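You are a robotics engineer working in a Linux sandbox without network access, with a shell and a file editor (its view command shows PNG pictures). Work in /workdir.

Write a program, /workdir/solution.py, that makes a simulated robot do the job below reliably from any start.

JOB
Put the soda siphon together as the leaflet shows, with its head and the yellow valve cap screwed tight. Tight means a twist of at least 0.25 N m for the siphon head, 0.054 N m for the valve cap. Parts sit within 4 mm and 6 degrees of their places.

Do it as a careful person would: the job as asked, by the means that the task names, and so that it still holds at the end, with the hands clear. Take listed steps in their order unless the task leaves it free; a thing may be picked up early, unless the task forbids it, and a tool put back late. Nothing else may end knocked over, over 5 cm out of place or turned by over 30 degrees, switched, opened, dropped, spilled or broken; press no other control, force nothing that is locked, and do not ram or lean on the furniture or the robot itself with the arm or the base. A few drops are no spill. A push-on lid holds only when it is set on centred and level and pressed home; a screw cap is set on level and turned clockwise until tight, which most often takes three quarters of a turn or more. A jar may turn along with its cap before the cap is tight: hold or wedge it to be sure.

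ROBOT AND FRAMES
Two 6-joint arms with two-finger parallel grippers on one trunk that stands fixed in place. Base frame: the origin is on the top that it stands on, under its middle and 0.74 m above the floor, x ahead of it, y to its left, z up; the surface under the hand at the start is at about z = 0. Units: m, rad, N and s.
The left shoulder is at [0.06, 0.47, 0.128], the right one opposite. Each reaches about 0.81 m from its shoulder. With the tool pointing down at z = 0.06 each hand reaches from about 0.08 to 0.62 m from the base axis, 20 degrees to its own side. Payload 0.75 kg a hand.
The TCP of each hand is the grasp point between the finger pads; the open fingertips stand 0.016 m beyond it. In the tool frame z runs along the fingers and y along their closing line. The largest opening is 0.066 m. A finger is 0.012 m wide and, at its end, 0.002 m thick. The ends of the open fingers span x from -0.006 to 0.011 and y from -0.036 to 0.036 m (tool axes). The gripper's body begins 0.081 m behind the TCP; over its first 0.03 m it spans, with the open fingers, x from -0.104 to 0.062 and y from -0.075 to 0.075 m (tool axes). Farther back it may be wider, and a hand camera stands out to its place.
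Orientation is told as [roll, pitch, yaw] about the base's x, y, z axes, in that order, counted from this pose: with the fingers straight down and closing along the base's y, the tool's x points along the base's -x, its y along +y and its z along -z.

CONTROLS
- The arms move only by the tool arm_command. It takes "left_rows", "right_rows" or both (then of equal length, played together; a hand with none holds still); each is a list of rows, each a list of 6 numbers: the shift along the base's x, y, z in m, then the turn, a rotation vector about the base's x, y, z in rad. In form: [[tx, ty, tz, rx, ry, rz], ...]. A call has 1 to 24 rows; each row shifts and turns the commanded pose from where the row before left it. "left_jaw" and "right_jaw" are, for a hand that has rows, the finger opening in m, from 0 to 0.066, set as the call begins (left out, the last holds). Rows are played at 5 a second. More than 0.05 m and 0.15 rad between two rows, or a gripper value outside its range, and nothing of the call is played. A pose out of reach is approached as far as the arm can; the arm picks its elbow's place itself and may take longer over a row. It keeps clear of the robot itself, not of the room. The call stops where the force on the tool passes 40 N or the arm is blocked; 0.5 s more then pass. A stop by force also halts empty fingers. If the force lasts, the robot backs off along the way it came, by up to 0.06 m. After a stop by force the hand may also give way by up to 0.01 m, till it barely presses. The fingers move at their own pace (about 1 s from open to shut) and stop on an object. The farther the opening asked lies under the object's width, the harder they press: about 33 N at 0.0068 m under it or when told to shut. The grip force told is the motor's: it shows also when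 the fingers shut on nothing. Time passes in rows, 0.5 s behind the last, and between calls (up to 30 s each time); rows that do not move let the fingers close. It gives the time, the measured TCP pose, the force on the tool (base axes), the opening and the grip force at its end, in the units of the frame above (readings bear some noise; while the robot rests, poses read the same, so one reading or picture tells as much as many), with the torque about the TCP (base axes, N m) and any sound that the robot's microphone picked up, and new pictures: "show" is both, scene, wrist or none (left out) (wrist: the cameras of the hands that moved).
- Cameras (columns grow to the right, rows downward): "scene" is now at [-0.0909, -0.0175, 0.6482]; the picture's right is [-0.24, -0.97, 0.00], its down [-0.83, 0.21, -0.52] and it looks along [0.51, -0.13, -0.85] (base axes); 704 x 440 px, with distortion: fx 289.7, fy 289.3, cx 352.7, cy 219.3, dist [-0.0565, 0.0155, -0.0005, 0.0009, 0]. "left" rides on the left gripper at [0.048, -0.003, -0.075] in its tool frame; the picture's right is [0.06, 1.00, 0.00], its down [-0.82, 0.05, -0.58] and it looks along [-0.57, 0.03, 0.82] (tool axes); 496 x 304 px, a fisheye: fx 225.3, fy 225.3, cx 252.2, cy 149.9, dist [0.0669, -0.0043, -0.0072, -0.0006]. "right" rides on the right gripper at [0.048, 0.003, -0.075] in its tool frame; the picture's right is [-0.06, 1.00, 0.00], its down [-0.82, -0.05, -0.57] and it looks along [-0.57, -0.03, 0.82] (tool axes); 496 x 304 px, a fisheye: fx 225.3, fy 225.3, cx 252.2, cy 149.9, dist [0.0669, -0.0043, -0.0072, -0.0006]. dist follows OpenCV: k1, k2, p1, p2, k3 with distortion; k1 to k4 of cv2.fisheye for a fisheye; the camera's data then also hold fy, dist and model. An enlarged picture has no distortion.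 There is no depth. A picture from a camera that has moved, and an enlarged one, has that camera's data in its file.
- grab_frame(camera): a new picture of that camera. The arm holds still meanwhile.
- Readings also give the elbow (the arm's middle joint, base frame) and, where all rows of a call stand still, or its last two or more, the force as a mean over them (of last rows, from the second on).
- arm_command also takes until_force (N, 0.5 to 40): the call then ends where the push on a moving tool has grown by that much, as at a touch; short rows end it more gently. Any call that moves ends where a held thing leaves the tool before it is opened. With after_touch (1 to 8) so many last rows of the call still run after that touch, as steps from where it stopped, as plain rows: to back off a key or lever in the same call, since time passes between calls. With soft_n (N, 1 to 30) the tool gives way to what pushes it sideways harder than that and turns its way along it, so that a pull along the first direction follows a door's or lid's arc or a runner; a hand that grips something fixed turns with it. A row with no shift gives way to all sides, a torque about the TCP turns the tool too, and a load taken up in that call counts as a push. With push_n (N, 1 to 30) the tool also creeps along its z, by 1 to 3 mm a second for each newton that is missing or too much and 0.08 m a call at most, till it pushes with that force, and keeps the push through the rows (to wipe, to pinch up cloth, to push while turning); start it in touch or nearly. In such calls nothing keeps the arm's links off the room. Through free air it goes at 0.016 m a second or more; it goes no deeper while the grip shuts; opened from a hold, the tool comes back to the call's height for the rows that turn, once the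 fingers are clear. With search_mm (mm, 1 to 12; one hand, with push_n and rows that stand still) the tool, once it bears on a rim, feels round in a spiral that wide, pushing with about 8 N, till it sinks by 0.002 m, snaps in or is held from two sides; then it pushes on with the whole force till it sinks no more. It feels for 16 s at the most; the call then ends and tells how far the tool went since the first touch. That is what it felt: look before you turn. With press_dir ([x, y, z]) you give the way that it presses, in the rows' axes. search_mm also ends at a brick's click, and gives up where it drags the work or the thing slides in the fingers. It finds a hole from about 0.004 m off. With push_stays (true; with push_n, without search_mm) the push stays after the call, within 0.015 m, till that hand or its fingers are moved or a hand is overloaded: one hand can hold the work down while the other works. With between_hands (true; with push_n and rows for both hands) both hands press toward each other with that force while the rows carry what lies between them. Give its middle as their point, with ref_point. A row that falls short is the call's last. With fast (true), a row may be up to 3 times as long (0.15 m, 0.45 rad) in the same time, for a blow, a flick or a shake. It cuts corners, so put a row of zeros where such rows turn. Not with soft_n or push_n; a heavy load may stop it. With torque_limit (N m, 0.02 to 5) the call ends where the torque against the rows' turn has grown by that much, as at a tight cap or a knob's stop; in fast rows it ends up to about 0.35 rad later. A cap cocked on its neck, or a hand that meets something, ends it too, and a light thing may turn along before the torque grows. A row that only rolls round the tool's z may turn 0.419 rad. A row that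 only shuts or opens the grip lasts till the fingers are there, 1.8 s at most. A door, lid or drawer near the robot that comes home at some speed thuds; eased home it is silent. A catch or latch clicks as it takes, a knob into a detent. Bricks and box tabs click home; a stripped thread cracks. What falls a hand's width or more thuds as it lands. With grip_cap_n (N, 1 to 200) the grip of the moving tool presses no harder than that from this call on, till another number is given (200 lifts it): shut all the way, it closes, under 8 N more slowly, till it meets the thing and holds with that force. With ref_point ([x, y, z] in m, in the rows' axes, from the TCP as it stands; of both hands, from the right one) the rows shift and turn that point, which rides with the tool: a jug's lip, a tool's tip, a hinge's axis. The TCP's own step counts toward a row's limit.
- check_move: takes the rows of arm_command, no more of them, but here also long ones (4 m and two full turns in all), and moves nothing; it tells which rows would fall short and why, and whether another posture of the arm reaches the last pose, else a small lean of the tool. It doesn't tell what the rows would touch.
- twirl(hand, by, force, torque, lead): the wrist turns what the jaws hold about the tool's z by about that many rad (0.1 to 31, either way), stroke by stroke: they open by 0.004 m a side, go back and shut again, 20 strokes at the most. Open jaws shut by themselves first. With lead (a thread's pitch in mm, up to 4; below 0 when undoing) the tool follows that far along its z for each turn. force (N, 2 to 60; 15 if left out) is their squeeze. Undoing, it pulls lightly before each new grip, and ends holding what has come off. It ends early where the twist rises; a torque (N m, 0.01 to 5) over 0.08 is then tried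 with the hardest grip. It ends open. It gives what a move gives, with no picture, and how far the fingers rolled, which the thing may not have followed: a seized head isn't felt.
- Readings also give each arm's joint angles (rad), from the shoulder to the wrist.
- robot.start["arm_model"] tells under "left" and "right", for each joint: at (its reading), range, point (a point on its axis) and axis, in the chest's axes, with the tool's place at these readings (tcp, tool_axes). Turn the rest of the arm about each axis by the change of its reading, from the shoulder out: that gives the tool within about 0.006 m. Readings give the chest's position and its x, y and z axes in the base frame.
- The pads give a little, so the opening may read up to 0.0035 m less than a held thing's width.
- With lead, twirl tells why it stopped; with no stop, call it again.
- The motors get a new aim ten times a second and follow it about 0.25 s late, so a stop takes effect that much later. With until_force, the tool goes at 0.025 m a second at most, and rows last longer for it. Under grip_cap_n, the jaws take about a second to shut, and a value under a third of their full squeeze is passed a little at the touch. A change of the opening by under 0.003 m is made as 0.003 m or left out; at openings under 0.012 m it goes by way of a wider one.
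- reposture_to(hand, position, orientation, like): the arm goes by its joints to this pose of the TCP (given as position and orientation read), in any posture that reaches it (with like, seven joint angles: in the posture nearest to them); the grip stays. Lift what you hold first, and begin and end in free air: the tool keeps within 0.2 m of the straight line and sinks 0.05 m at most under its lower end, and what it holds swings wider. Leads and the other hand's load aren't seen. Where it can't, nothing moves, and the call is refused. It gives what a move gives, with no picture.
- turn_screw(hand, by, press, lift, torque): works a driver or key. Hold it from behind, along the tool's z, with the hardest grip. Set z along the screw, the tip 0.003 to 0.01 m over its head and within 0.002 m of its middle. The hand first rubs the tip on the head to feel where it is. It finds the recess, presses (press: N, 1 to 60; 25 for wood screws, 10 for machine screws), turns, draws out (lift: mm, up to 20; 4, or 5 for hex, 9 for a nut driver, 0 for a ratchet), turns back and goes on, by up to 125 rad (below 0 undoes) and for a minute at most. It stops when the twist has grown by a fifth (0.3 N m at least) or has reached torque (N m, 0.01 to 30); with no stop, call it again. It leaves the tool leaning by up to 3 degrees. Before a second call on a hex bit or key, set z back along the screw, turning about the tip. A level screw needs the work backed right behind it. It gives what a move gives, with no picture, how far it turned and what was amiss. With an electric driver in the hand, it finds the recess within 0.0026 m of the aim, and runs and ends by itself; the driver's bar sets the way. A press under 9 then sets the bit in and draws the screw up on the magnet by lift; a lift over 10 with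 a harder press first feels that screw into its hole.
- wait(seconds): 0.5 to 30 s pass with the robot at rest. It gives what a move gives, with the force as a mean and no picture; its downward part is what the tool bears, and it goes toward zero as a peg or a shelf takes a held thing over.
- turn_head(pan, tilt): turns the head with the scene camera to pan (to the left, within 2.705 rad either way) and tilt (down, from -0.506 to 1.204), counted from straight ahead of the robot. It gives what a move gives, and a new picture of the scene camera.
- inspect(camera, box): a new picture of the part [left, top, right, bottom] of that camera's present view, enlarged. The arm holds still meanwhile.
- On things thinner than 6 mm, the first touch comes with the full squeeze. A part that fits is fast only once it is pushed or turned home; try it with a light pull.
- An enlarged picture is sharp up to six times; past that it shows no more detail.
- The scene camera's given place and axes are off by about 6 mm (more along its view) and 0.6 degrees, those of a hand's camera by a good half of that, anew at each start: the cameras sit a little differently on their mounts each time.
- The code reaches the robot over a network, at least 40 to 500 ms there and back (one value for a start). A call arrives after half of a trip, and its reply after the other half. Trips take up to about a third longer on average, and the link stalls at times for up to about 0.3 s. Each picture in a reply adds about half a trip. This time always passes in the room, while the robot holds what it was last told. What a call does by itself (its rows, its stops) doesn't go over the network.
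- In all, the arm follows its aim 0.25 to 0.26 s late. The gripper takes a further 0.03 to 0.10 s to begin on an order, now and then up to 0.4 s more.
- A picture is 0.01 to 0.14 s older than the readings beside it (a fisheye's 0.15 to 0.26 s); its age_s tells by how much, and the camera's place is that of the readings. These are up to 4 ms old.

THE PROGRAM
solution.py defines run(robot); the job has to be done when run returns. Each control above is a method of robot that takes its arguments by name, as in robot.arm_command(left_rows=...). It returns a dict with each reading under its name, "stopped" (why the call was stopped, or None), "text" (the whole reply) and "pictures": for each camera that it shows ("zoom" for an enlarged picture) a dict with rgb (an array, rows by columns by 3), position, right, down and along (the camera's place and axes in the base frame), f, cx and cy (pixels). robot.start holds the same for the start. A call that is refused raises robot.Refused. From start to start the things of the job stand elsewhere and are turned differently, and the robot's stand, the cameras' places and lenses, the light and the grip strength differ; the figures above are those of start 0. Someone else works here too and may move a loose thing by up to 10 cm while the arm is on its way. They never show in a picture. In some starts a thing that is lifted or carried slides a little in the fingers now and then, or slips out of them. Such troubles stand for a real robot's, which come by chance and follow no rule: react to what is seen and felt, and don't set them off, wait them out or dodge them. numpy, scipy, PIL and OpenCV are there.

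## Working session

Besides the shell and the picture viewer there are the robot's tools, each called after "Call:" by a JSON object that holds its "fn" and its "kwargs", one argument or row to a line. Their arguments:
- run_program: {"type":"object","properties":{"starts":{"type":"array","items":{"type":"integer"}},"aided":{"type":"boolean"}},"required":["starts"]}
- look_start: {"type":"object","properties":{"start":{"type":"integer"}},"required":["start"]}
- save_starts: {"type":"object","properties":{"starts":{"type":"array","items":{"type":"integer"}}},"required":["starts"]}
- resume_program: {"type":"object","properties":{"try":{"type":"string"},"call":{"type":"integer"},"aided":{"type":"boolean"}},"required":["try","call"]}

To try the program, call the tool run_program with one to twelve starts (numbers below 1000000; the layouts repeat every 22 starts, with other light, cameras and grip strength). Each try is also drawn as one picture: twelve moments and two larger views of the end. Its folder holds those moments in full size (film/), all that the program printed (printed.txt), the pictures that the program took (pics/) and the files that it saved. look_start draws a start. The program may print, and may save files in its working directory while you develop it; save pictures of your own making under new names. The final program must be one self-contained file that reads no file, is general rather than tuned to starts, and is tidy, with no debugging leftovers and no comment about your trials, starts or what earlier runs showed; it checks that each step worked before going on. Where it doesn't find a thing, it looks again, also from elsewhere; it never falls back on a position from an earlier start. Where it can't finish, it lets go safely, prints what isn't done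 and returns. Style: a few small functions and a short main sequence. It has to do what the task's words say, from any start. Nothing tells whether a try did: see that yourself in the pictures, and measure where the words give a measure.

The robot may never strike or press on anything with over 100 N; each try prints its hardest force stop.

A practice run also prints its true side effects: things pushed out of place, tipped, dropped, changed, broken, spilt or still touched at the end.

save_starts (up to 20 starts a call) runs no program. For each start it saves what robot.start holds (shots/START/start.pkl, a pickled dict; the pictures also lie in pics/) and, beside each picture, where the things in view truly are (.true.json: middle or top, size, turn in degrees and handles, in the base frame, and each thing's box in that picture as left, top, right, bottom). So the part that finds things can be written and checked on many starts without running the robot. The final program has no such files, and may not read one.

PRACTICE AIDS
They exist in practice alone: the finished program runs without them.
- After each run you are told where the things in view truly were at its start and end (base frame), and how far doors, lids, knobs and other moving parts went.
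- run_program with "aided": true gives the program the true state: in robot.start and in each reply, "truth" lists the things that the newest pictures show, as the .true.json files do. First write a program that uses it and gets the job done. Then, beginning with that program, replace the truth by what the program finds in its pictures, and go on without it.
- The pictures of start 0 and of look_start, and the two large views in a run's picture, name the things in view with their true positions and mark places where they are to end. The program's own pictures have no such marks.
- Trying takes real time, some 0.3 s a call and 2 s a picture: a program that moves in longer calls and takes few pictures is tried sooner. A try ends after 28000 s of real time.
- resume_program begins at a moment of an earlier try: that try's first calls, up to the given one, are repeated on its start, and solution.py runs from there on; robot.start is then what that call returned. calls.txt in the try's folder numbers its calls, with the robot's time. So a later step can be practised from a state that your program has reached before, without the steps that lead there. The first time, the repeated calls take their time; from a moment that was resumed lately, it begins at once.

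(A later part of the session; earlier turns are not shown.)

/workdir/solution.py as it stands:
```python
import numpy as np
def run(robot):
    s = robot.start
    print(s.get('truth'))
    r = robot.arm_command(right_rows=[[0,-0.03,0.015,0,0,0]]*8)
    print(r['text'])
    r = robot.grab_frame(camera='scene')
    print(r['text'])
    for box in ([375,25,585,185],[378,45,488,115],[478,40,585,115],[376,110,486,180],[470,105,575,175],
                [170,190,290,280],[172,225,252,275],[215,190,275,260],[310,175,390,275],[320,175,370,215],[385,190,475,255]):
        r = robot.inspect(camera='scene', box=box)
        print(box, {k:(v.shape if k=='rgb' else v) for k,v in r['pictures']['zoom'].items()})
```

Call:
{"fn": "run_program", "kwargs": {
  "starts": [3],
  "aided": true
}}

```text
start 3: the program ran to its end; ended at 5 s after 13 calls; force stops 0; side effects: none; picture: runs/003_start3/film.png
truly, at the start (base frame, m): siphon bottle middle [0.163, -0.055, 0.111], turned -79.0 degrees; neck sleeve middle [0.212, 0.254, 0.034], turned -98.0 degrees; sealing ring middle [0.202, 0.185, 0.035], turned -98.0 degrees; riser tube middle [0.192, 0.116, 0.108], turned -98.0 degrees; siphon head middle [0.164, -0.209, 0.036], turned -104.0 degrees; valve cap middle [0.19, -0.327, 0.009], turned -119.0 degrees; leaflet middle [0.378, -0.386, 0.133], turned -99.0 degrees; drying block middle [0.202, 0.185, 0.017], turned -98.0 degrees
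truly, at the end (base frame, m): siphon bottle middle [0.163, -0.055, 0.111], turned -79.0 degrees; neck sleeve middle [0.212, 0.254, 0.034], turned -98.0 degrees; sealing ring middle [0.202, 0.185, 0.035], turned -98.0 degrees; riser tube middle [0.192, 0.116, 0.108], turned -98.0 degrees; siphon head middle [0.164, -0.209, 0.036], turned -104.0 degrees; valve cap middle [0.19, -0.327, 0.009], turned -119.0 degrees; drying block middle [0.202, 0.185, 0.017], turned -98.0 degrees; leaflet middle [0.378, -0.386, 0.133], turned -99.0 degrees
: array([-0.0954, -0.0155,  0.6435]), 'right': array([-0.2336, -0.9723,  0.    ]), 'down': array([-0.8628,  0.2073, -0.4612]), 'along': array([ 0.4484, -0.1077, -0.8873]), 'f': 1738.6, 'cx': -657.5, 'cy': 1022.2, 'age_s': 0.114, 'rgb': (442, 704, 3)}
[376, 110, 486, 180] {'position': array([-0.0954, -0.0155,  0.6435]), 'right': array([-0.2336, -0.9723,  0.    ]), 'down': array([-0.8628,  0.2073, -0.4612]), 'along': array([ 0.4484, -0.1077, -0.8873]), 'f': 1953.4, 'cx': -136.9, 'cy': 684.3, 'age_s': 0.107, 'rgb': (442, 704, 3)}
[470, 105, 575, 175] {'position': array([-0.0954, -0.0155,  0.6435]), 'right': array([-0.2336, -0.9723,  0.    ]), 'down': array([-0.8628,  0.2073, -0.4612]), 'along': array([ 0.4484, -0.1077, -0.8873]), 'f': 1914.7, 'cx': -696.6, 'cy': 711.4, 'age_s': 0.114, 'rgb': (442, 704, 3)}
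[170, 190, 290, 280] {'position': array([-0.0954, -0.0155,  0.6435]), 'right': array([-0.2336, -0.9723,  0.    ]), 'down': array([-0.8628,  0.2073, -0.4612]), 'along': array([ 0.4484, -0.1077, -0.8873]), 'f': 1521.5, 'cx': 951.2, 'cy': 143.3, 'age_s': 0.11, 'rgb': (442, 704, 3)}
[172, 225, 252, 275] {'position': array([-0.0954, -0.0155,  0.6435]), 'right': array([-0.2336, -0.9723,  0.    ]), 'down': array([-0.8628,  0.2073, -0.4612]), 'along': array([ 0.4484, -0.1077, -0.8873]), 'f': 2681.0, 'cx': 1562.0, 'cy': -44.9, 'age_s': 0.103, 'rgb': (442, 704, 3)}
[215, 190, 275, 260] {'position': array([-0.0954, -0.0155,  0.6435]), 'right': array([-0.2336, -0.9723,  0.    ]), 'down': array([-0.8628,  0.2073, -0.4612]), 'along': array([ 0.4484, -0.1077, -0.8873]), 'f': 1972.2, 'cx': 1028.9, 'cy': 184.7, 'age_s': 0.11, 'rgb': (442, 704, 3)}
[310, 175, 390, 275] {'position': array([-0.0954, -0.0155,  0.6435]), 'right': array([-0.2336, -0.9723,  0.    ]), 'down': array([-0.8628,  0.2073, -0.4612]), 'along': array([ 0.4484, -0.1077, -0.8873]), 'f': 1392.6, 'cx': 363.9, 'cy': 195.5, 'age_s': 0.117, 'rgb': (442, 704, 3)}
[320, 175, 370, 215] {'position': array([-0.0954, -0.0155,  0.6435]), 'right': array([-0.2336, -0.9723,  0.    ]), 'down': array([-0.8628,  0.2073, -0.4612]), 'along': array([ 0.4484, -0.1077, -0.8873]), 'f': 3492.1, 'cx': 436.8, 'cy': 489.3, 'age_s': 0.1, 'rgb': (442, 704, 3)}
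[385, 190, 475, 255] {'position': array([-0.0954, -0.0155,  0.6435]), 'right': array([-0.2336, -0.9723,  0.    ]), 'down': array([-0.8628,  0.2073, -0.4612]), 'along': array([ 0.4484, -0.1077, -0.8873]), 'f': 2133.3, 'cx': -171.9, 'cy': 198.6, 'age_s': 0.093, 'rgb': (442, 704, 3)}
```

```bash
cd /workdir; ls -R runs/003_start3; cat runs/003_start3/calls.txt; head -c 3500 runs/003_start3/printed.txt
```

```text
runs/003_start3:
calls.txt
film
film.png
pics
printed.txt
solution.py

runs/003_start3/film:
00_0s.png
01_0s.png
02_0s.png
03_2s.png
04_2s.png
05_2s.png
06_2s.png
07_2s.png
08_2s.png
09_5s.png
10_5s.png
11_5s.png

runs/003_start3/pics:
000_left.json
000_left.png
000_right.json
000_right.png
000_scene.json
000_scene.png
002_scene.json
002_scene.png
003_zoom.json
003_zoom.png
004_zoom.json
004_zoom.png
005_zoom.json
005_zoom.png
006_zoom.json
006_zoom.png
007_zoom.json
007_zoom.png
008_zoom.json
008_zoom.png
009_zoom.json
009_zoom.png
010_zoom.json
010_zoom.png
011_zoom.json
011_zoom.png
012_zoom.json
012_zoom.png
013_zoom.json
013_zoom.png
1 2.2 s arm_command
2 2.4 s grab_frame
3 2.6 s inspect
4 2.9 s inspect
5 3.1 s inspect
6 3.4 s inspect
7 3.6 s inspect
8 3.8 s inspect
9 4.1 s inspect
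10 4.3 s inspect
11 4.6 s inspect
12 4.8 s inspect
13 5.1 s inspect
[{'name': 'siphon bottle', 'centre': [0.163, -0.055, 0.111], 'size': [0.093, 0.093, 0.222], 'yaw': -79.0, 'tilt': 0, 'foot_top_z': [0.0, 0.222]}, {'name': 'neck sleeve', 'centre': [0.212, 0.254, 0.034], 'size': [0.035, 0.035, 0.055], 'yaw': -98.0, 'tilt': 0, 'foot_top_z': [0.006, 0.061]}, {'name': 'sealing ring', 'centre': [0.202, 0.185, 0.035], 'size': [0.035, 0.035, 0.014], 'yaw': -98.0, 'tilt': 0, 'foot_top_z': [0.028, 0.042]}, {'name': 'riser tube', 'centre': [0.192, 0.116, 0.108], 'size': [0.018, 0.018, 0.204], 'yaw': -98.0, 'tilt': 0, 'foot_top_z': [0.006, 0.21]}, {'name': 'siphon head', 'centre': [0.164, -0.209, 0.036], 'size': [0.05, 0.115, 0.071], 'yaw': -104.0, 'tilt': 0, 'foot_top_z': [0.0, 0.071]}, {'name': 'valve cap', 'centre': [0.19, -0.327, 0.009], 'size': [0.02, 0.02, 0.018], 'yaw': -119.0, 'tilt': 0, 'foot_top_z': [0.0, 0.018]}, {'name': 'leaflet', 'centre': [0.378, -0.386, 0.133], 'size': [0.42, 0.193, 0.265], 'yaw': -99.0, 'tilt': 0, 'foot_top_z': [0.0, 0.265]}, {'name': 'drying block', 'centre': [0.202, 0.185, 0.017], 'size': [0.21, 0.08, 0.034], 'yaw': -98.0, 'tilt': 0, 'foot_top_z': [0.0, 0.034]}]
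time: 2.2
left_position: [0.2852, 0.0555, 0.2957]
left_orientation: [0.014, 0.007, 0.0]
left_force: [3.5, -6.7, 5.6]
left_wrist_torque: [0.18, 0.1, -0.02]
left_grip_width: 0.066
left_gripper_force: 0.0
left_joint angles: [1.073, 0.583, 0.0, 0.468, 0.0, 2.108, 1.072]
left_elbow: [0.162, 0.2809, 0.3459]
right_position: [0.3098, -0.4022, 0.403]
right_orientation: [-0.005, 0.025, -0.002]
right_force: [0.3, -0.5, -5.3]
right_wrist_torque: [0.01, -0.19, -0.04]
right_grip_width: 0.066
right_gripper_force: 0.1
right_joint angles: [0.264, -0.143, 0.0, 1.114, 0.003, 2.196, 0.265]
right_elbow: [0.076, -0.4659, 0.433]
right hand out of reach, approached as far as the arm can: row 8 (row 8: joint 5 at its end (1 is at the shoulder); short by 0.024 m and 0.0 rad)
right joints allow a turn about the tool's z of: [2.793, -3.316]
chest position: [-0.0001, -0.0001, 0.128]
chest axes: [[1.0, 0.0, 0.0], [0.0, 1.0, 0.0], [0.0, 0.0, 1.0]]
head pan, tilt: [-0.236, 1.091]
taken
[375, 25, 585, 185] {'position': array([-0.0954, -0.0155,  0.6435]), 'right': array([-0.2336, -0.9723,  0.    ]), 'down': array([-0.8628,  0.2073, -0.4612]), 'along': array([ 0.4484, -0.1077, -0.8873]), 'f': 833.2, 'cx': 5.2, 'cy': 531.9, 'age_s': 0.121, 'rgb': (442, 704, 3)}
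[378, 45, 488, 115] {'position': array([-0.0954, -0.0155,  0.6435]), 'right': array([-0.2336, -0.9723,  0.    ]), 'down': array([-0.8628,  0.2073, -0.4612]), 'along': array([ 0.4484, -0.1077, -0.8873]), 'f': 1901.4, 'cx': -139.7, 'cy': 1072.0, 'age_s': 0.094, 'rgb': (442, 704, 3)}
[478, 40, 585, 115] {'position': array([-0.0954, -0.0155,  0.6435]), 'right': array([-0.2336, -0.9723,  0.    ]), 'down': array([-0.8628,  0.2073, -0.4612]), 'along': array([ 0.4484, -0.1077, -0.8873]), 'f': 1738.6, 'cx': -657.5, 'cy': 1022.2, 'age_s': 0.114, 'rgb': (442, 704, 3)}
[376, 110, 486, 180] {'position': array([-0.0954, -0.0155,  0.6435]), 'right': array([-0.2336, -0.9723,  0.    ]), 'down': array([-0.8628,  0.2073, -0.4612]), 'along': array([ 0.4484, -0.1077, -0.8873]), 'f': 1953.4, 'cx': -136.9, 'cy': 684.3, 'age_s': 0.107, 'rgb': (442, 704, 3)}
[470, 105, 575, 175] {'position': array([-0.0954, -0.0155,  0.6435]), 'right': array([-0.2336, -0.9723,  0.    ]), 'down': array([-0.8628,  0.2073, -0.4612]), 'along': array([ 0.4484, -0.1077, -0.8873]), 'f': 1914.7, 'cx': -696.6, 'cy': 711.4, 'age_s': 0.114, 'rgb': (44
```

```bash
cd /workdir; cat > mont.py <<'EOF'
import sys
from PIL import Image, ImageDraw
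def mont(files, out, cols=2, scale=1.0):
    ims=[Image.open(f).convert('RGB') for f in files]
    ims=[i.resize((int(i.width*scale),int(i.height*scale)),Image.LANCZOS) for i in ims]
    w=max(i.width for i in ims); h=max(i.height for i in ims)
    rows=(len(ims)+cols-1)//cols
    W=Image.new('RGB',(w*cols,h*rows))
    d=ImageDraw.Draw(W)
    for k,i in enumerate(ims):
        W.paste(i,((k%cols)*w,(k//cols)*h))
        d.text(((k%cols)*w+3,(k//cols)*h+3),'/'.join(files[k].split('/')[-3:]).replace('/pics',''),fill=(0,255,0))
    W.save(out)
if __name__=='__main__':
    mont(sys.argv[4:],sys.argv[1],int(sys.argv[2]),float(sys.argv[3]))
EOF
P=runs/003_start3/pics; python3 mont.py v/a.png 2 1 $P/004_zoom.png $P/005_zoom.png $P/006_zoom.png $P/007_zoom.png;  python3 mont.py v/b.png 2 1 $P/008_zoom.png $P/009_zoom.png $P/010_zoom.png $P/011_zoom.png $P/012_zoom.png $P/013_zoom.png
```

```text
(no output)
```

View /workdir/v/a.png

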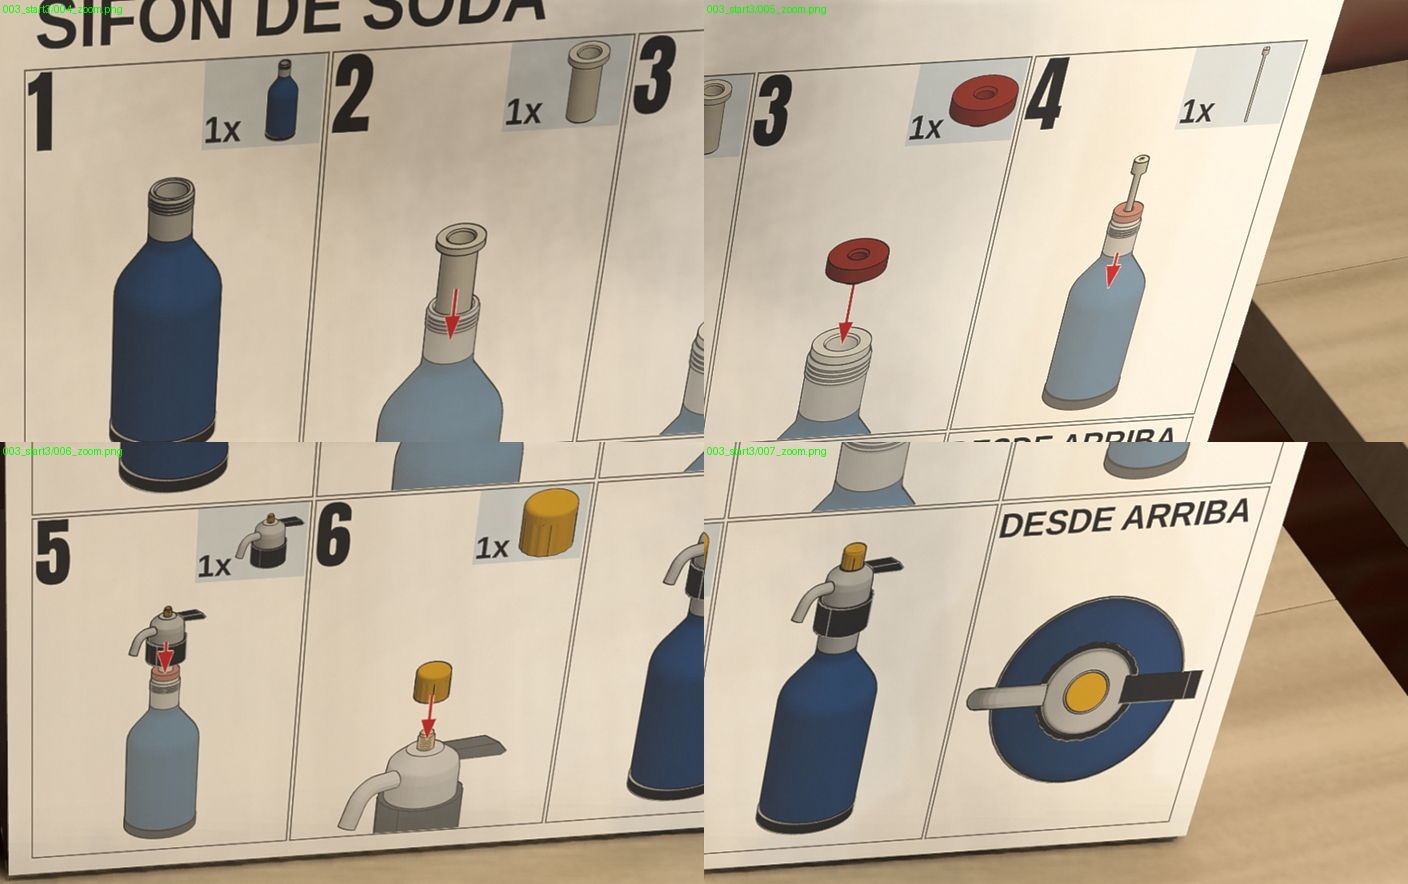

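View /workdir/v/b.png

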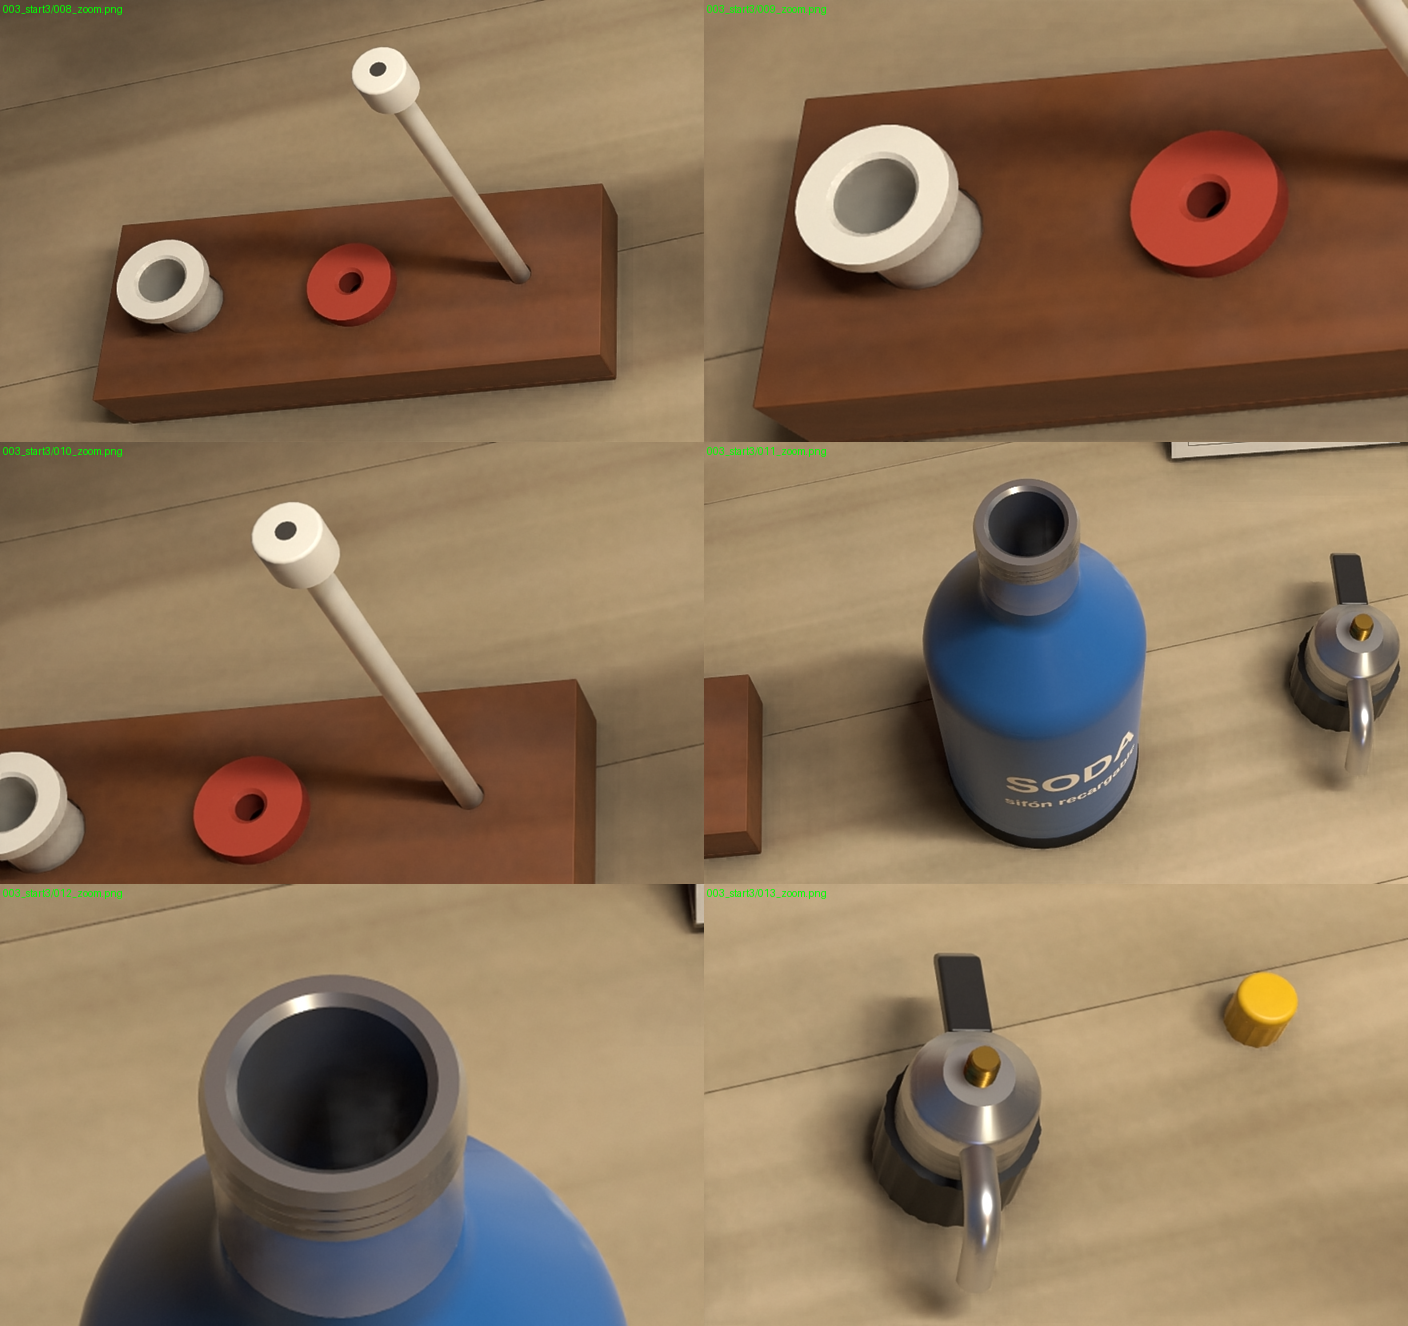

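```bash
cd /workdir; mkdir -p dev
cat > dev/base0.py <<'EOF'
import numpy as np, pickle
from scipy.spatial.transform import Rotation as Rot
R0 = np.diag([-1., 1., -1.])
UP = np.array([0., 0., 1.])
SH = {'left': np.array([0.06, 0.47, 0.128]), 'right': np.array([0.06, -0.47, 0.128])}
def rv(v): return Rot.from_rotvec(v).as_matrix()
def logr(R): return Rot.from_matrix(R).as_rotvec()
def tool_R(az, tilt, roll=0.):
    return rv([0, 0, az]) @ rv([0, -tilt, 0]) @ R0 @ rv([0, 0, roll])
def azim(side, p): return np.arctan2(p[1]-SH[side][1], p[0]-SH[side][0])
LOG = []
class Rec:
    def __init__(s, robot): s.robot = robot; s.last = robot.start; s.start = robot.start; s.Refused = robot.Refused
    def __getattr__(s, name):
        def f(**k):
            r = getattr(s.robot, name)(**k)
            if 'left_position' in r: s.last = r
            LOG.append((name, k, {a: b for a, b in r.items() if a != 'pictures'}))
            return r
        return f
class Arm:
    def __init__(s, rob, side):
        s.rob, s.side = rob, side
        s.cp, s.cR = s.p, s.R
    @property
    def p(s): return np.array(s.rob.last[s.side+'_position'], float)
    @property
    def R(s): return Rot.from_euler('xyz', s.rob.last[s.side+'_orientation']).as_matrix() @ R0
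    def go(s, p, R=None, step=0.03, hold=0, jaw=None, quiet=False, **k):
        R = s.cR if R is None else R
        d, w = np.array(p)-s.cp, logr(R @ s.cR.T)
        n = int(max(1, np.ceil(np.linalg.norm(d)/step), np.ceil(np.linalg.norm(w)/0.12)))
        rows = [[*map(float, d/n), *map(float, w/n)]]*n + [[0.]*6]*hold
        if jaw is not None: k[s.side+'_jaw'] = jaw
        for i in range(0, len(rows), 24):
            r = s.rob.arm_command(**{s.side+'_rows': rows[i:i+24]}, **k)
        s.cp, s.cR = np.array(p, float), R
        if not quiet: s.say(r)
        return r
    def say(s, r):
        extra = [l for l in r['text'].split('\n') if not l.startswith(('left_', 'right_', 'chest', 'head pan', 'time'))]
        print(s.side, 't', r['time'], 'cmd', np.round(s.cp, 4), 'err mm', np.round((s.p-s.cp)*1e3, 1), 'deg', np.round(np.degrees(logr(s.R @ s.cR.T)), 2),
              'F', r[s.side+'_force'], 'T', r[s.side+'_wrist_torque'], 'w', r[s.side+'_grip_width'], 'q', r[s.side+'_joint angles'], r['stopped'], extra)
def truth(r): return {t['name']: t for t in r['truth']}
def dump(): pickle.dump(LOG, open('log.pkl', 'wb'))
EOF
cat > dev/e1.py <<'EOF'
def run(robot):
    rob = Rec(robot); T = truth(robot.start)
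    L, Rr = Arm(rob, 'left'), Arm(rob, 'right')
    b = np.array(T['siphon bottle']['centre']); b[2] = 0.222
    az = azim('left', b)
    R = tool_R(az, np.radians(45))
    L.go(L.cp + [0, 0.05, 0.0])
    L.go([L.cp[0], L.cp[1], 0.33], R)
    L.go(b + [0, 0, 0.07], R)
    rob.grab_frame(camera='left'); rob.grab_frame(camera='scene')
    for ax in range(3):
        for sg in (1, -1):
            for i in range(6):
                d = np.zeros(3); d[ax] = 0.002*sg
                L.go(L.cp + d)
    L.go(L.cp, hold=5)
    rob.grab_frame(camera='left')
    L.go(b + [0, 0, 0.03], R)
    rob.grab_frame(camera='left')
    rob.inspect(camera='left', box=[150, 0, 350, 125])
    L.go(b + [0, 0.0, 0.10], R)
    L.go(b + [0.05, 0.2, 0.10], R)
    s = np.array(T['neck sleeve']['centre']); s[2] = 0.06
    R = tool_R(azim('left', s), np.radians(45))
    L.go(s + [0, 0, 0.25], R)
    L.go(s + [0, 0, 0.04], R)
    rob.grab_frame(camera='left'); rob.grab_frame(camera='scene')
    h = np.array(T['siphon head']['centre']); h[2] = 0.12
    Rr.go(h + [-0.02, 0, 0.17], tool_R(0.3, 0))
    Rr.go(h, tool_R(0.3, 0))
    rob.grab_frame(camera='right'); rob.grab_frame(camera='scene')
    dump()
EOF
cat dev/base0.py dev/e1.py > solution.py
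```

```text
(no output)
```

Call:
{"fn": "run_program", "kwargs": {
  "starts": [3],
  "aided": true
}}

```text
start 3: the program ran to its end; ended at 54 s after 56 calls; force stops 0; side effects: none; picture: runs/004_start3/film.png
truly, at the start (base frame, m): siphon bottle middle [0.163, -0.055, 0.111], turned -79.0 degrees; neck sleeve middle [0.212, 0.254, 0.034], turned -98.0 degrees; sealing ring middle [0.202, 0.185, 0.035], turned -98.0 degrees; riser tube middle [0.192, 0.116, 0.108], turned -98.0 degrees; siphon head middle [0.164, -0.209, 0.036], turned -104.0 degrees; valve cap middle [0.19, -0.327, 0.009], turned -119.0 degrees; leaflet middle [0.378, -0.386, 0.133], turned -99.0 degrees; drying block middle [0.202, 0.185, 0.017], turned -98.0 degrees
truly, at the end (base frame, m): siphon bottle middle [0.163, -0.055, 0.111], turned -79.0 degrees; neck sleeve middle [0.212, 0.254, 0.034], turned -98.0 degrees; sealing ring middle [0.202, 0.185, 0.035], turned -98.0 degrees; riser tube middle [0.192, 0.116, 0.108], turned -98.0 degrees; siphon head middle [0.164, -0.209, 0.036], turned -104.0 degrees; valve cap middle [0.19, -0.327, 0.009], turned -119.0 degrees; drying block middle [0.202, 0.185, 0.017], turned -98.0 degrees; leaflet middle [0.378, -0.386, 0.133], turned -99.0 degrees
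F [0.4, -3.8, 5.1] T [0.25, 0.04, -0.01] w 0.066 q [1.368, 0.115, 0.0, 1.381, 0.033, 0.869, -0.031] None ["left joints allow a turn about the tool's z of: [2.967, -2.967]"]
left t 38.7 cmd [ 0.163 -0.055  0.292] err mm [-1.3  1.7  4.3] deg [ 0.4   0.78 -0.97] F [0.9, -4.0, 4.8] T [0.26, -0.02, 0.03] w 0.066 q [1.368, 0.117, 0.0, 1.388, 0.035, 0.862, -0.033] None ["left joints allow a turn about the tool's z of: [2.967, -2.967]"]
left t 40.5 cmd [ 0.163 -0.055  0.292] err mm [-1.1  1.9  3.5] deg [ 0.45  0.79 -0.97] F [-0.4, -2.6, 4.2] T [0.28, 0.03, 0.0] w 0.066 q [1.368, 0.117, 0.0, 1.391, 0.035, 0.86, -0.033] None ["left joints allow a turn about the tool's z of: [2.967, -2.967]"]
left t 41.8 cmd [ 0.163 -0.055  0.252] err mm [-1.1  2.   3.9] deg [ 0.45  0.79 -0.97] F [0.9, -4.3, 4.2] T [0.18, -0.01, 0.03] w 0.066 q [1.368, 0.117, 0.0, 1.522, 0.042, 0.73, -0.042] None ["left joints allow a turn about the tool's z of: [2.967, -2.967]"]
left t 43.6 cmd [ 0.163 -0.055  0.322] err mm [-0.8  4.7 -1.1] deg [ 0.56  0.85 -1.29] F [-0.9, 10.5, -5.1] T [-0.18, 0.0, -0.01] w 0.066 q [1.365, 0.117, 0.0, 1.304, 0.04, 0.948, -0.038] None ["left joints allow a turn about the tool's z of: [2.967, -2.967]"]
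left t 45.7 cmd [0.213 0.145 0.322] err mm [ 0.7 -0.7  2.4] deg [ 0.35  0.98 -0.77] F [3.1, -4.7, 5.0] T [-0.13, -0.17, 0.1] w 0.066 q [0.96, -0.422, 0.0, 1.857, 0.367, 1.012, -0.506] None ["left joints allow a turn about the tool's z of: [2.443, -3.491]"]
left t 47.2 cmd [0.212 0.254 0.31 ] err mm [-0.5 -0.1  8.2] deg [-0.61  0.51 -1.02] F [2.7, -3.6, 3.9] T [-0.2, -0.07, -0.04] w 0.066 q [0.925, -0.778, 0.0, 2.094, 0.052, 1.037, -0.054] None ["left joints allow a turn about the tool's z of: [2.967, -2.967]"]
left t 49.3 cmd [0.212 0.254 0.1  ] err mm [-3.   2.2 12.7] deg [-0.8   0.28 -1.12] F [-0.3, 0.6, 4.0] T [0.17, 0.13, -0.06] w 0.066 q [0.929, -0.688, 0.0, 2.763, 0.161, 0.278, -0.18] None ["left joints allow a turn about the tool's z of: [2.967, -3.316]"]
right t 51.7 cmd [ 0.144 -0.209  0.29 ] err mm [ 3.1  3.4 -0.3] deg [-0.56  0.07 -0.17] F [3.1, 7.1, 4.8] T [-0.17, 0.02, 0.02] w 0.066 q [1.253, -0.243, 0.0, 1.627, 0.0, 1.768, 0.956] None ["right joints allow a turn about the tool's z of: [2.094, -4.014]"]
right t 53.6 cmd [ 0.164 -0.209  0.12 ] err mm [-0.1 -1.6  7.6] deg [ 0.81 -0.29 -0.05] F [0.4, 0.9, 3.5] T [-0.18, 0.0, 0.01] w 0.066 q [1.19, -0.208, 0.0, 2.142, 0.002, 1.194, 0.89] None ["right joints allow a turn about the tool's z of: [2.094, -3.84]"]
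```

```bash
cd /workdir; D=runs/004_start3; cut -c1-175 $D/printed.txt | head -42; ls $D $D/pics; python3 mont.py v/a.png 2 1 $(ls $D/pics/*.png | grep -v 000_)
```

```text
left t 1.0 cmd [0.2852 0.1056 0.2962] err mm [-1.6 -7.7 -3.8] deg [ 0.8   0.4  -0.01] F [7.0, -12.3, 7.9] T [0.14, 0.14, -0.01] w 0.066 q [1.03, 0.346, 0.0, 0.88, 0.0, 1.946, 
left t 4.5 cmd [0.2852 0.1056 0.33  ] err mm [ 1.1 -1.4 -3. ] deg [ 0.93  1.86 -0.62] F [5.2, -6.1, 4.9] T [0.2, 0.08, -0.09] w 0.066 q [0.841, -0.162, 0.0, 1.607, 0.443, 1.06
left t 6.6 cmd [ 0.163 -0.055  0.292] err mm [-2.1  4.5  1.8] deg [ 0.94  0.97 -0.99] F [-1.2, 8.5, -4.3] T [0.23, 0.08, -0.04] w 0.066 q [1.368, 0.112, 0.0, 1.4, 0.037, 0.867
left t 8.0 cmd [ 0.165 -0.055  0.292] err mm [-3.7  3.   1. ] deg [ 0.95  0.93 -1.  ] F [-1.4, 7.1, -3.1] T [0.28, 0.0, -0.02] w 0.066 q [1.37, 0.115, 0.0, 1.396, 0.035, 0.866
left t 8.8 cmd [ 0.167 -0.055  0.292] err mm [-4.3  3.3  1.5] deg [ 0.85  0.87 -1.08] F [-1.4, 6.3, -2.6] T [0.25, -0.01, 0.03] w 0.066 q [1.365, 0.115, 0.0, 1.395, 0.038, 0.8
left t 9.7 cmd [ 0.169 -0.055  0.292] err mm [-3.8  3.2  1.5] deg [ 0.73  0.85 -0.97] F [-1.4, 7.1, -1.5] T [0.23, 0.01, 0.01] w 0.066 q [1.36, 0.117, 0.0, 1.395, 0.045, 0.864
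left t 10.6 cmd [ 0.171 -0.055  0.292] err mm [-3.3  3.3  0.9] deg [ 0.72  0.93 -1.05] F [-1.6, 7.0, -3.1] T [0.07, -0.03, 0.02] w 0.066 q [1.353, 0.119, 0.0, 1.393, 0.051, 0.
left t 11.5 cmd [ 0.173 -0.055  0.292] err mm [-3.   3.5  1.3] deg [ 0.68  0.84 -0.97] F [-1.6, 5.8, -2.2] T [0.13, -0.02, -0.01] w 0.066 q [1.347, 0.119, 0.0, 1.393, 0.056, 0
left t 12.4 cmd [ 0.175 -0.055  0.292] err mm [-3.1  4.   1.6] deg [ 0.68  0.84 -0.97] F [-2.0, 6.0, -2.5] T [0.06, -0.03, 0.03] w 0.066 q [1.342, 0.119, 0.0, 1.393, 0.059, 0.
left t 13.2 cmd [ 0.173 -0.055  0.292] err mm [-1.   3.9  1.7] deg [ 0.68  0.84 -0.97] F [-0.8, 4.3, -2.6] T [0.06, 0.03, 0.0] w 0.066 q [1.342, 0.119, 0.0, 1.391, 0.059, 0.86
left t 14.1 cmd [ 0.171 -0.055  0.292] err mm [-0.1  3.1  1.7] deg [ 0.62  0.83 -0.85] F [-0.3, 4.1, -2.3] T [0.04, 0.04, -0.01] w 0.066 q [1.346, 0.119, 0.0, 1.391, 0.056, 0.
left t 15.0 cmd [ 0.169 -0.055  0.292] err mm [0.1 2.8 2. ] deg [ 0.62  0.83 -0.85] F [-0.3, 0.8, 0.9] T [0.13, 0.05, -0.05] w 0.066 q [1.351, 0.119, 0.0, 1.391, 0.052, 0.862,
left t 15.9 cmd [ 0.167 -0.055  0.292] err mm [0.  2.6 1.7] deg [ 0.68  0.84 -0.97] F [1.1, -0.1, 0.6] T [0.15, 0.06, -0.03] w 0.066 q [1.354, 0.119, 0.0, 1.391, 0.047, 0.862,
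left t 16.7 cmd [ 0.165 -0.055  0.292] err mm [0.1 2.  1.3] deg [ 0.68  0.84 -0.97] F [0.8, -4.3, 4.3] T [0.21, 0.1, 0.0] w 0.066 q [1.36, 0.12, 0.0, 1.391, 0.044, 0.862, -0.0
left t 17.6 cmd [ 0.163 -0.055  0.292] err mm [0.8 1.6 1.1] deg [ 0.68  0.84 -0.97] F [2.0, -4.3, 3.0] T [0.25, 0.08, -0.01] w 0.066 q [1.363, 0.12, 0.0, 1.393, 0.038, 0.86, -
left t 18.5 cmd [ 0.163 -0.053  0.292] err mm [0.8 0.1 0.2] deg [ 0.85  0.87 -0.97] F [1.8, -5.0, 4.0] T [0.19, 0.05, -0.01] w 0.066 q [1.365, 0.12, 0.0, 1.395, 0.038, 0.86, -
left t 19.4 cmd [ 0.163 -0.051  0.292] err mm [ 0.4 -0.9 -3.4] deg [ 1.24  0.95 -0.96] F [2.1, -7.3, 4.5] T [0.17, 0.09, 0.0] w 0.066 q [1.365, 0.119, 0.0, 1.403, 0.038, 0.86,
left t 20.2 cmd [ 0.163 -0.049  0.292] err mm [ 0.  -2.  -7.4] deg [ 1.63  1.03 -0.96] F [1.4, -9.8, 4.9] T [0.26, 0.07, -0.03] w 0.066 q [1.365, 0.119, 0.0, 1.414, 0.038, 0.8
left t 21.1 cmd [ 0.163 -0.047  0.292] err mm [  0.1  -2.8 -10.1] deg [ 1.91  1.08 -0.96] F [2.1, -10.8, 5.2] T [0.28, 0.0, 0.01] w 0.066 q [1.365, 0.119, 0.0, 1.422, 0.038, 0
left t 22.0 cmd [ 0.163 -0.045  0.292] err mm [ -0.4  -2.7 -10.9] deg [ 1.91  1.09 -0.9 ] F [1.9, -9.8, 4.4] T [0.22, 0.02, 0.01] w 0.066 q [1.365, 0.11, 0.0, 1.435, 0.038, 0.
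left t 22.9 cmd [ 0.163 -0.043  0.292] err mm [ -1.1  -2.8 -10.2] deg [ 1.91  1.13 -1.  ] F [2.1, -10.5, 3.7] T [0.27, 0.01, 0.01] w 0.066 q [1.365, 0.103, 0.0, 1.442, 0.04, 0
left t 23.7 cmd [ 0.163 -0.045  0.292] err mm [ -1.1  -0.6 -10.1] deg [ 1.91  1.13 -1.  ] F [1.1, -4.2, 1.7] T [0.08, 0.03, 0.03] w 0.066 q [1.365, 0.103, 0.0, 1.442, 0.04, 0.
left t 24.6 cmd [ 0.163 -0.047  0.292] err mm [-1.1  1.4 -9.9] deg [ 1.86  1.07 -0.96] F [0.0, -0.3, -2.0] T [0.2, 0.06, 0.01] w 0.066 q [1.365, 0.101, 0.0, 1.442, 0.04, 0.85,
left t 25.5 cmd [ 0.163 -0.049  0.292] err mm [-1.1  2.5 -7.2] deg [ 1.52  1.01 -0.96] F [-1.5, 5.2, -4.9] T [-0.04, 0.05, -0.04] w 0.066 q [1.365, 0.101, 0.0, 1.436, 0.04, 0.
left t 26.4 cmd [ 0.163 -0.051  0.292] err mm [-0.9  3.6 -4.4] deg [ 1.13  0.93 -0.96] F [-0.7, 7.6, -5.0] T [-0.13, -0.01, 0.03] w 0.066 q [1.367, 0.101, 0.0, 1.429, 0.037, 0
left t 27.2 cmd [ 0.163 -0.053  0.292] err mm [-1.5  4.3 -0.9] deg [ 0.73  0.85 -1.02] F [-0.1, 8.6, -5.5] T [-0.17, -0.04, 0.0] w 0.066 q [1.368, 0.103, 0.0, 1.421, 0.035, 0.
left t 28.1 cmd [ 0.163 -0.055  0.292] err mm [-1.2  4.1  1.3] deg [ 0.57  0.78 -0.93] F [-2.1, 8.4, -5.1] T [-0.23, -0.02, -0.03] w 0.066 q [1.368, 0.108, 0.0, 1.408, 0.035, 
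left t 29.0 cmd [ 0.163 -0.055  0.294] err mm [-1.   2.9  0.7] deg [ 0.57  0.78 -0.93] F [-1.0, 8.9, -5.1] T [-0.23, -0.05, -0.02] w 0.066 q [1.368, 0.113, 0.0, 1.396, 0.035, 
left t 29.9 cmd [ 0.163 -0.055  0.296] err mm [-1.1  3.5 -0. ] deg [ 0.63  0.79 -0.93] F [-1.3, 8.8, -5.7] T [-0.21, -0.01, -0.01] w 0.066 q [1.368, 0.113, 0.0, 1.391, 0.035, 
left t 30.7 cmd [ 0.163 -0.055  0.298] err mm [-1.2  3.6 -0.4] deg [ 0.63  0.79 -0.93] F [-0.6, 7.8, -5.2] T [-0.24, 0.0, 0.04] w 0.066 q [1.368, 0.113, 0.0, 1.386, 0.035, 0.8
left t 31.6 cmd [ 0.163 -0.055  0.3  ] err mm [-1.3  2.6  1.3] deg [ 0.57  0.78 -0.93] F [-2.2, 9.7, -7.5] T [-0.21, -0.05, 0.01] w 0.066 q [1.368, 0.115, 0.0, 1.372, 0.035, 0
left t 32.4 cmd [ 0.163 -0.055  0.302] err mm [-1.4  3.3  0.2] deg [ 0.62  0.83 -0.97] F [-1.5, 9.0, -5.5] T [-0.23, 0.02, -0.02] w 0.066 q [1.368, 0.115, 0.0, 1.368, 0.033, 0
left t 33.3 cmd [ 0.163 -0.055  0.304] err mm [-1.3  3.1 -0.5] deg [ 0.63  0.79 -0.93] F [-1.8, 9.1, -5.5] T [-0.22, -0.01, 0.0] w 0.066 q [1.368, 0.115, 0.0, 1.363, 0.033, 0.
left t 34.2 cmd [ 0.163 -0.055  0.302] err mm [-1.3  3.   1.7] deg [ 0.63  0.79 -0.93] F [-0.7, 3.6, -0.8] T [0.08, 0.06, -0.02] w 0.066 q [1.368, 0.115, 0.0, 1.363, 0.033, 0.
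left t 35.0 cmd [ 0.163 -0.055  0.3  ] err mm [-1.2  2.1  4.4] deg [ 0.24  0.71 -0.93] F [1.1, -2.6, 4.6] T [0.22, 0.1, -0.03] w 0.066 q [1.368, 0.115, 0.0, 1.363, 0.033, 0.88
left t 36.0 cmd [ 0.163 -0.055  0.298] err mm [-1.4  2.5  3.3] deg [ 0.46  0.75 -0.93] F [1.0, -3.9, 5.1] T [0.21, 0.02, 0.01] w 0.066 q [1.368, 0.115, 0.0, 1.372, 0.033, 0.88
left t 36.9 cmd [ 0.163 -0.055  0.296] err mm [-1.2  2.1  4.1] deg [ 0.35  0.73 -0.99] F [1.0, -2.7, 4.1] T [0.2, 0.1, -0.01] w 0.066 q [1.368, 0.115, 0.0, 1.375, 0.033, 0.874
left t 37.8 cmd [ 0.163 -0.055  0.294] err mm [-1.   1.9  4.8] deg [ 0.39  0.82 -0.89] F [0.4, -3.8, 5.1] T [0.25, 0.04, -0.01] w 0.066 q [1.368, 0.115, 0.0, 1.381, 0.033, 0.8
left t 38.7 cmd [ 0.163 -0.055  0.292] err mm [-1.3  1.7  4.3] deg [ 0.4   0.78 -0.97] F [0.9, -4.0, 4.8] T [0.26, -0.02, 0.03] w 0.066 q [1.368, 0.117, 0.0, 1.388, 0.035, 0.8
left t 40.5 cmd [ 0.163 -0.055  0.292] err mm [-1.1  1.9  3.5] deg [ 0.45  0.79 -0.97] F [-0.4, -2.6, 4.2] T [0.28, 0.03, 0.0] w 0.066 q [1.368, 0.117, 0.0, 1.391, 0.035, 0.86
left t 41.8 cmd [ 0.163 -0.055  0.252] err mm [-1.1  2.   3.9] deg [ 0.45  0.79 -0.97] F [0.9, -4.3, 4.2] T [0.18, -0.01, 0.03] w 0.066 q [1.368, 0.117, 0.0, 1.522, 0.042, 0.7
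left t 43.6 cmd [ 0.163 -0.055  0.322] err mm [-0.8  4.7 -1.1] deg [ 0.56  0.85 -1.29] F [-0.9, 10.5, -5.1] T [-0.18, 0.0, -0.01] w 0.066 q [1.365, 0.117, 0.0, 1.304, 0.04, 0.
runs/004_start3:
calls.txt
film
film.png
log.pkl
pics
printed.txt
solution.py

runs/004_start3/pics:
000_left.json
000_left.png
000_right.json
000_right.png
000_scene.json
000_scene.png
005_left.json
005_left.png
006_scene.json
006_scene.png
050_left.json
050_left.png
052_left.json
052_left.png
053_zoom.json
053_zoom.png
059_left.json
059_left.png
060_scene.json
060_scene.png
063_right.json
063_right.png
064_scene.json
064_scene.png
```

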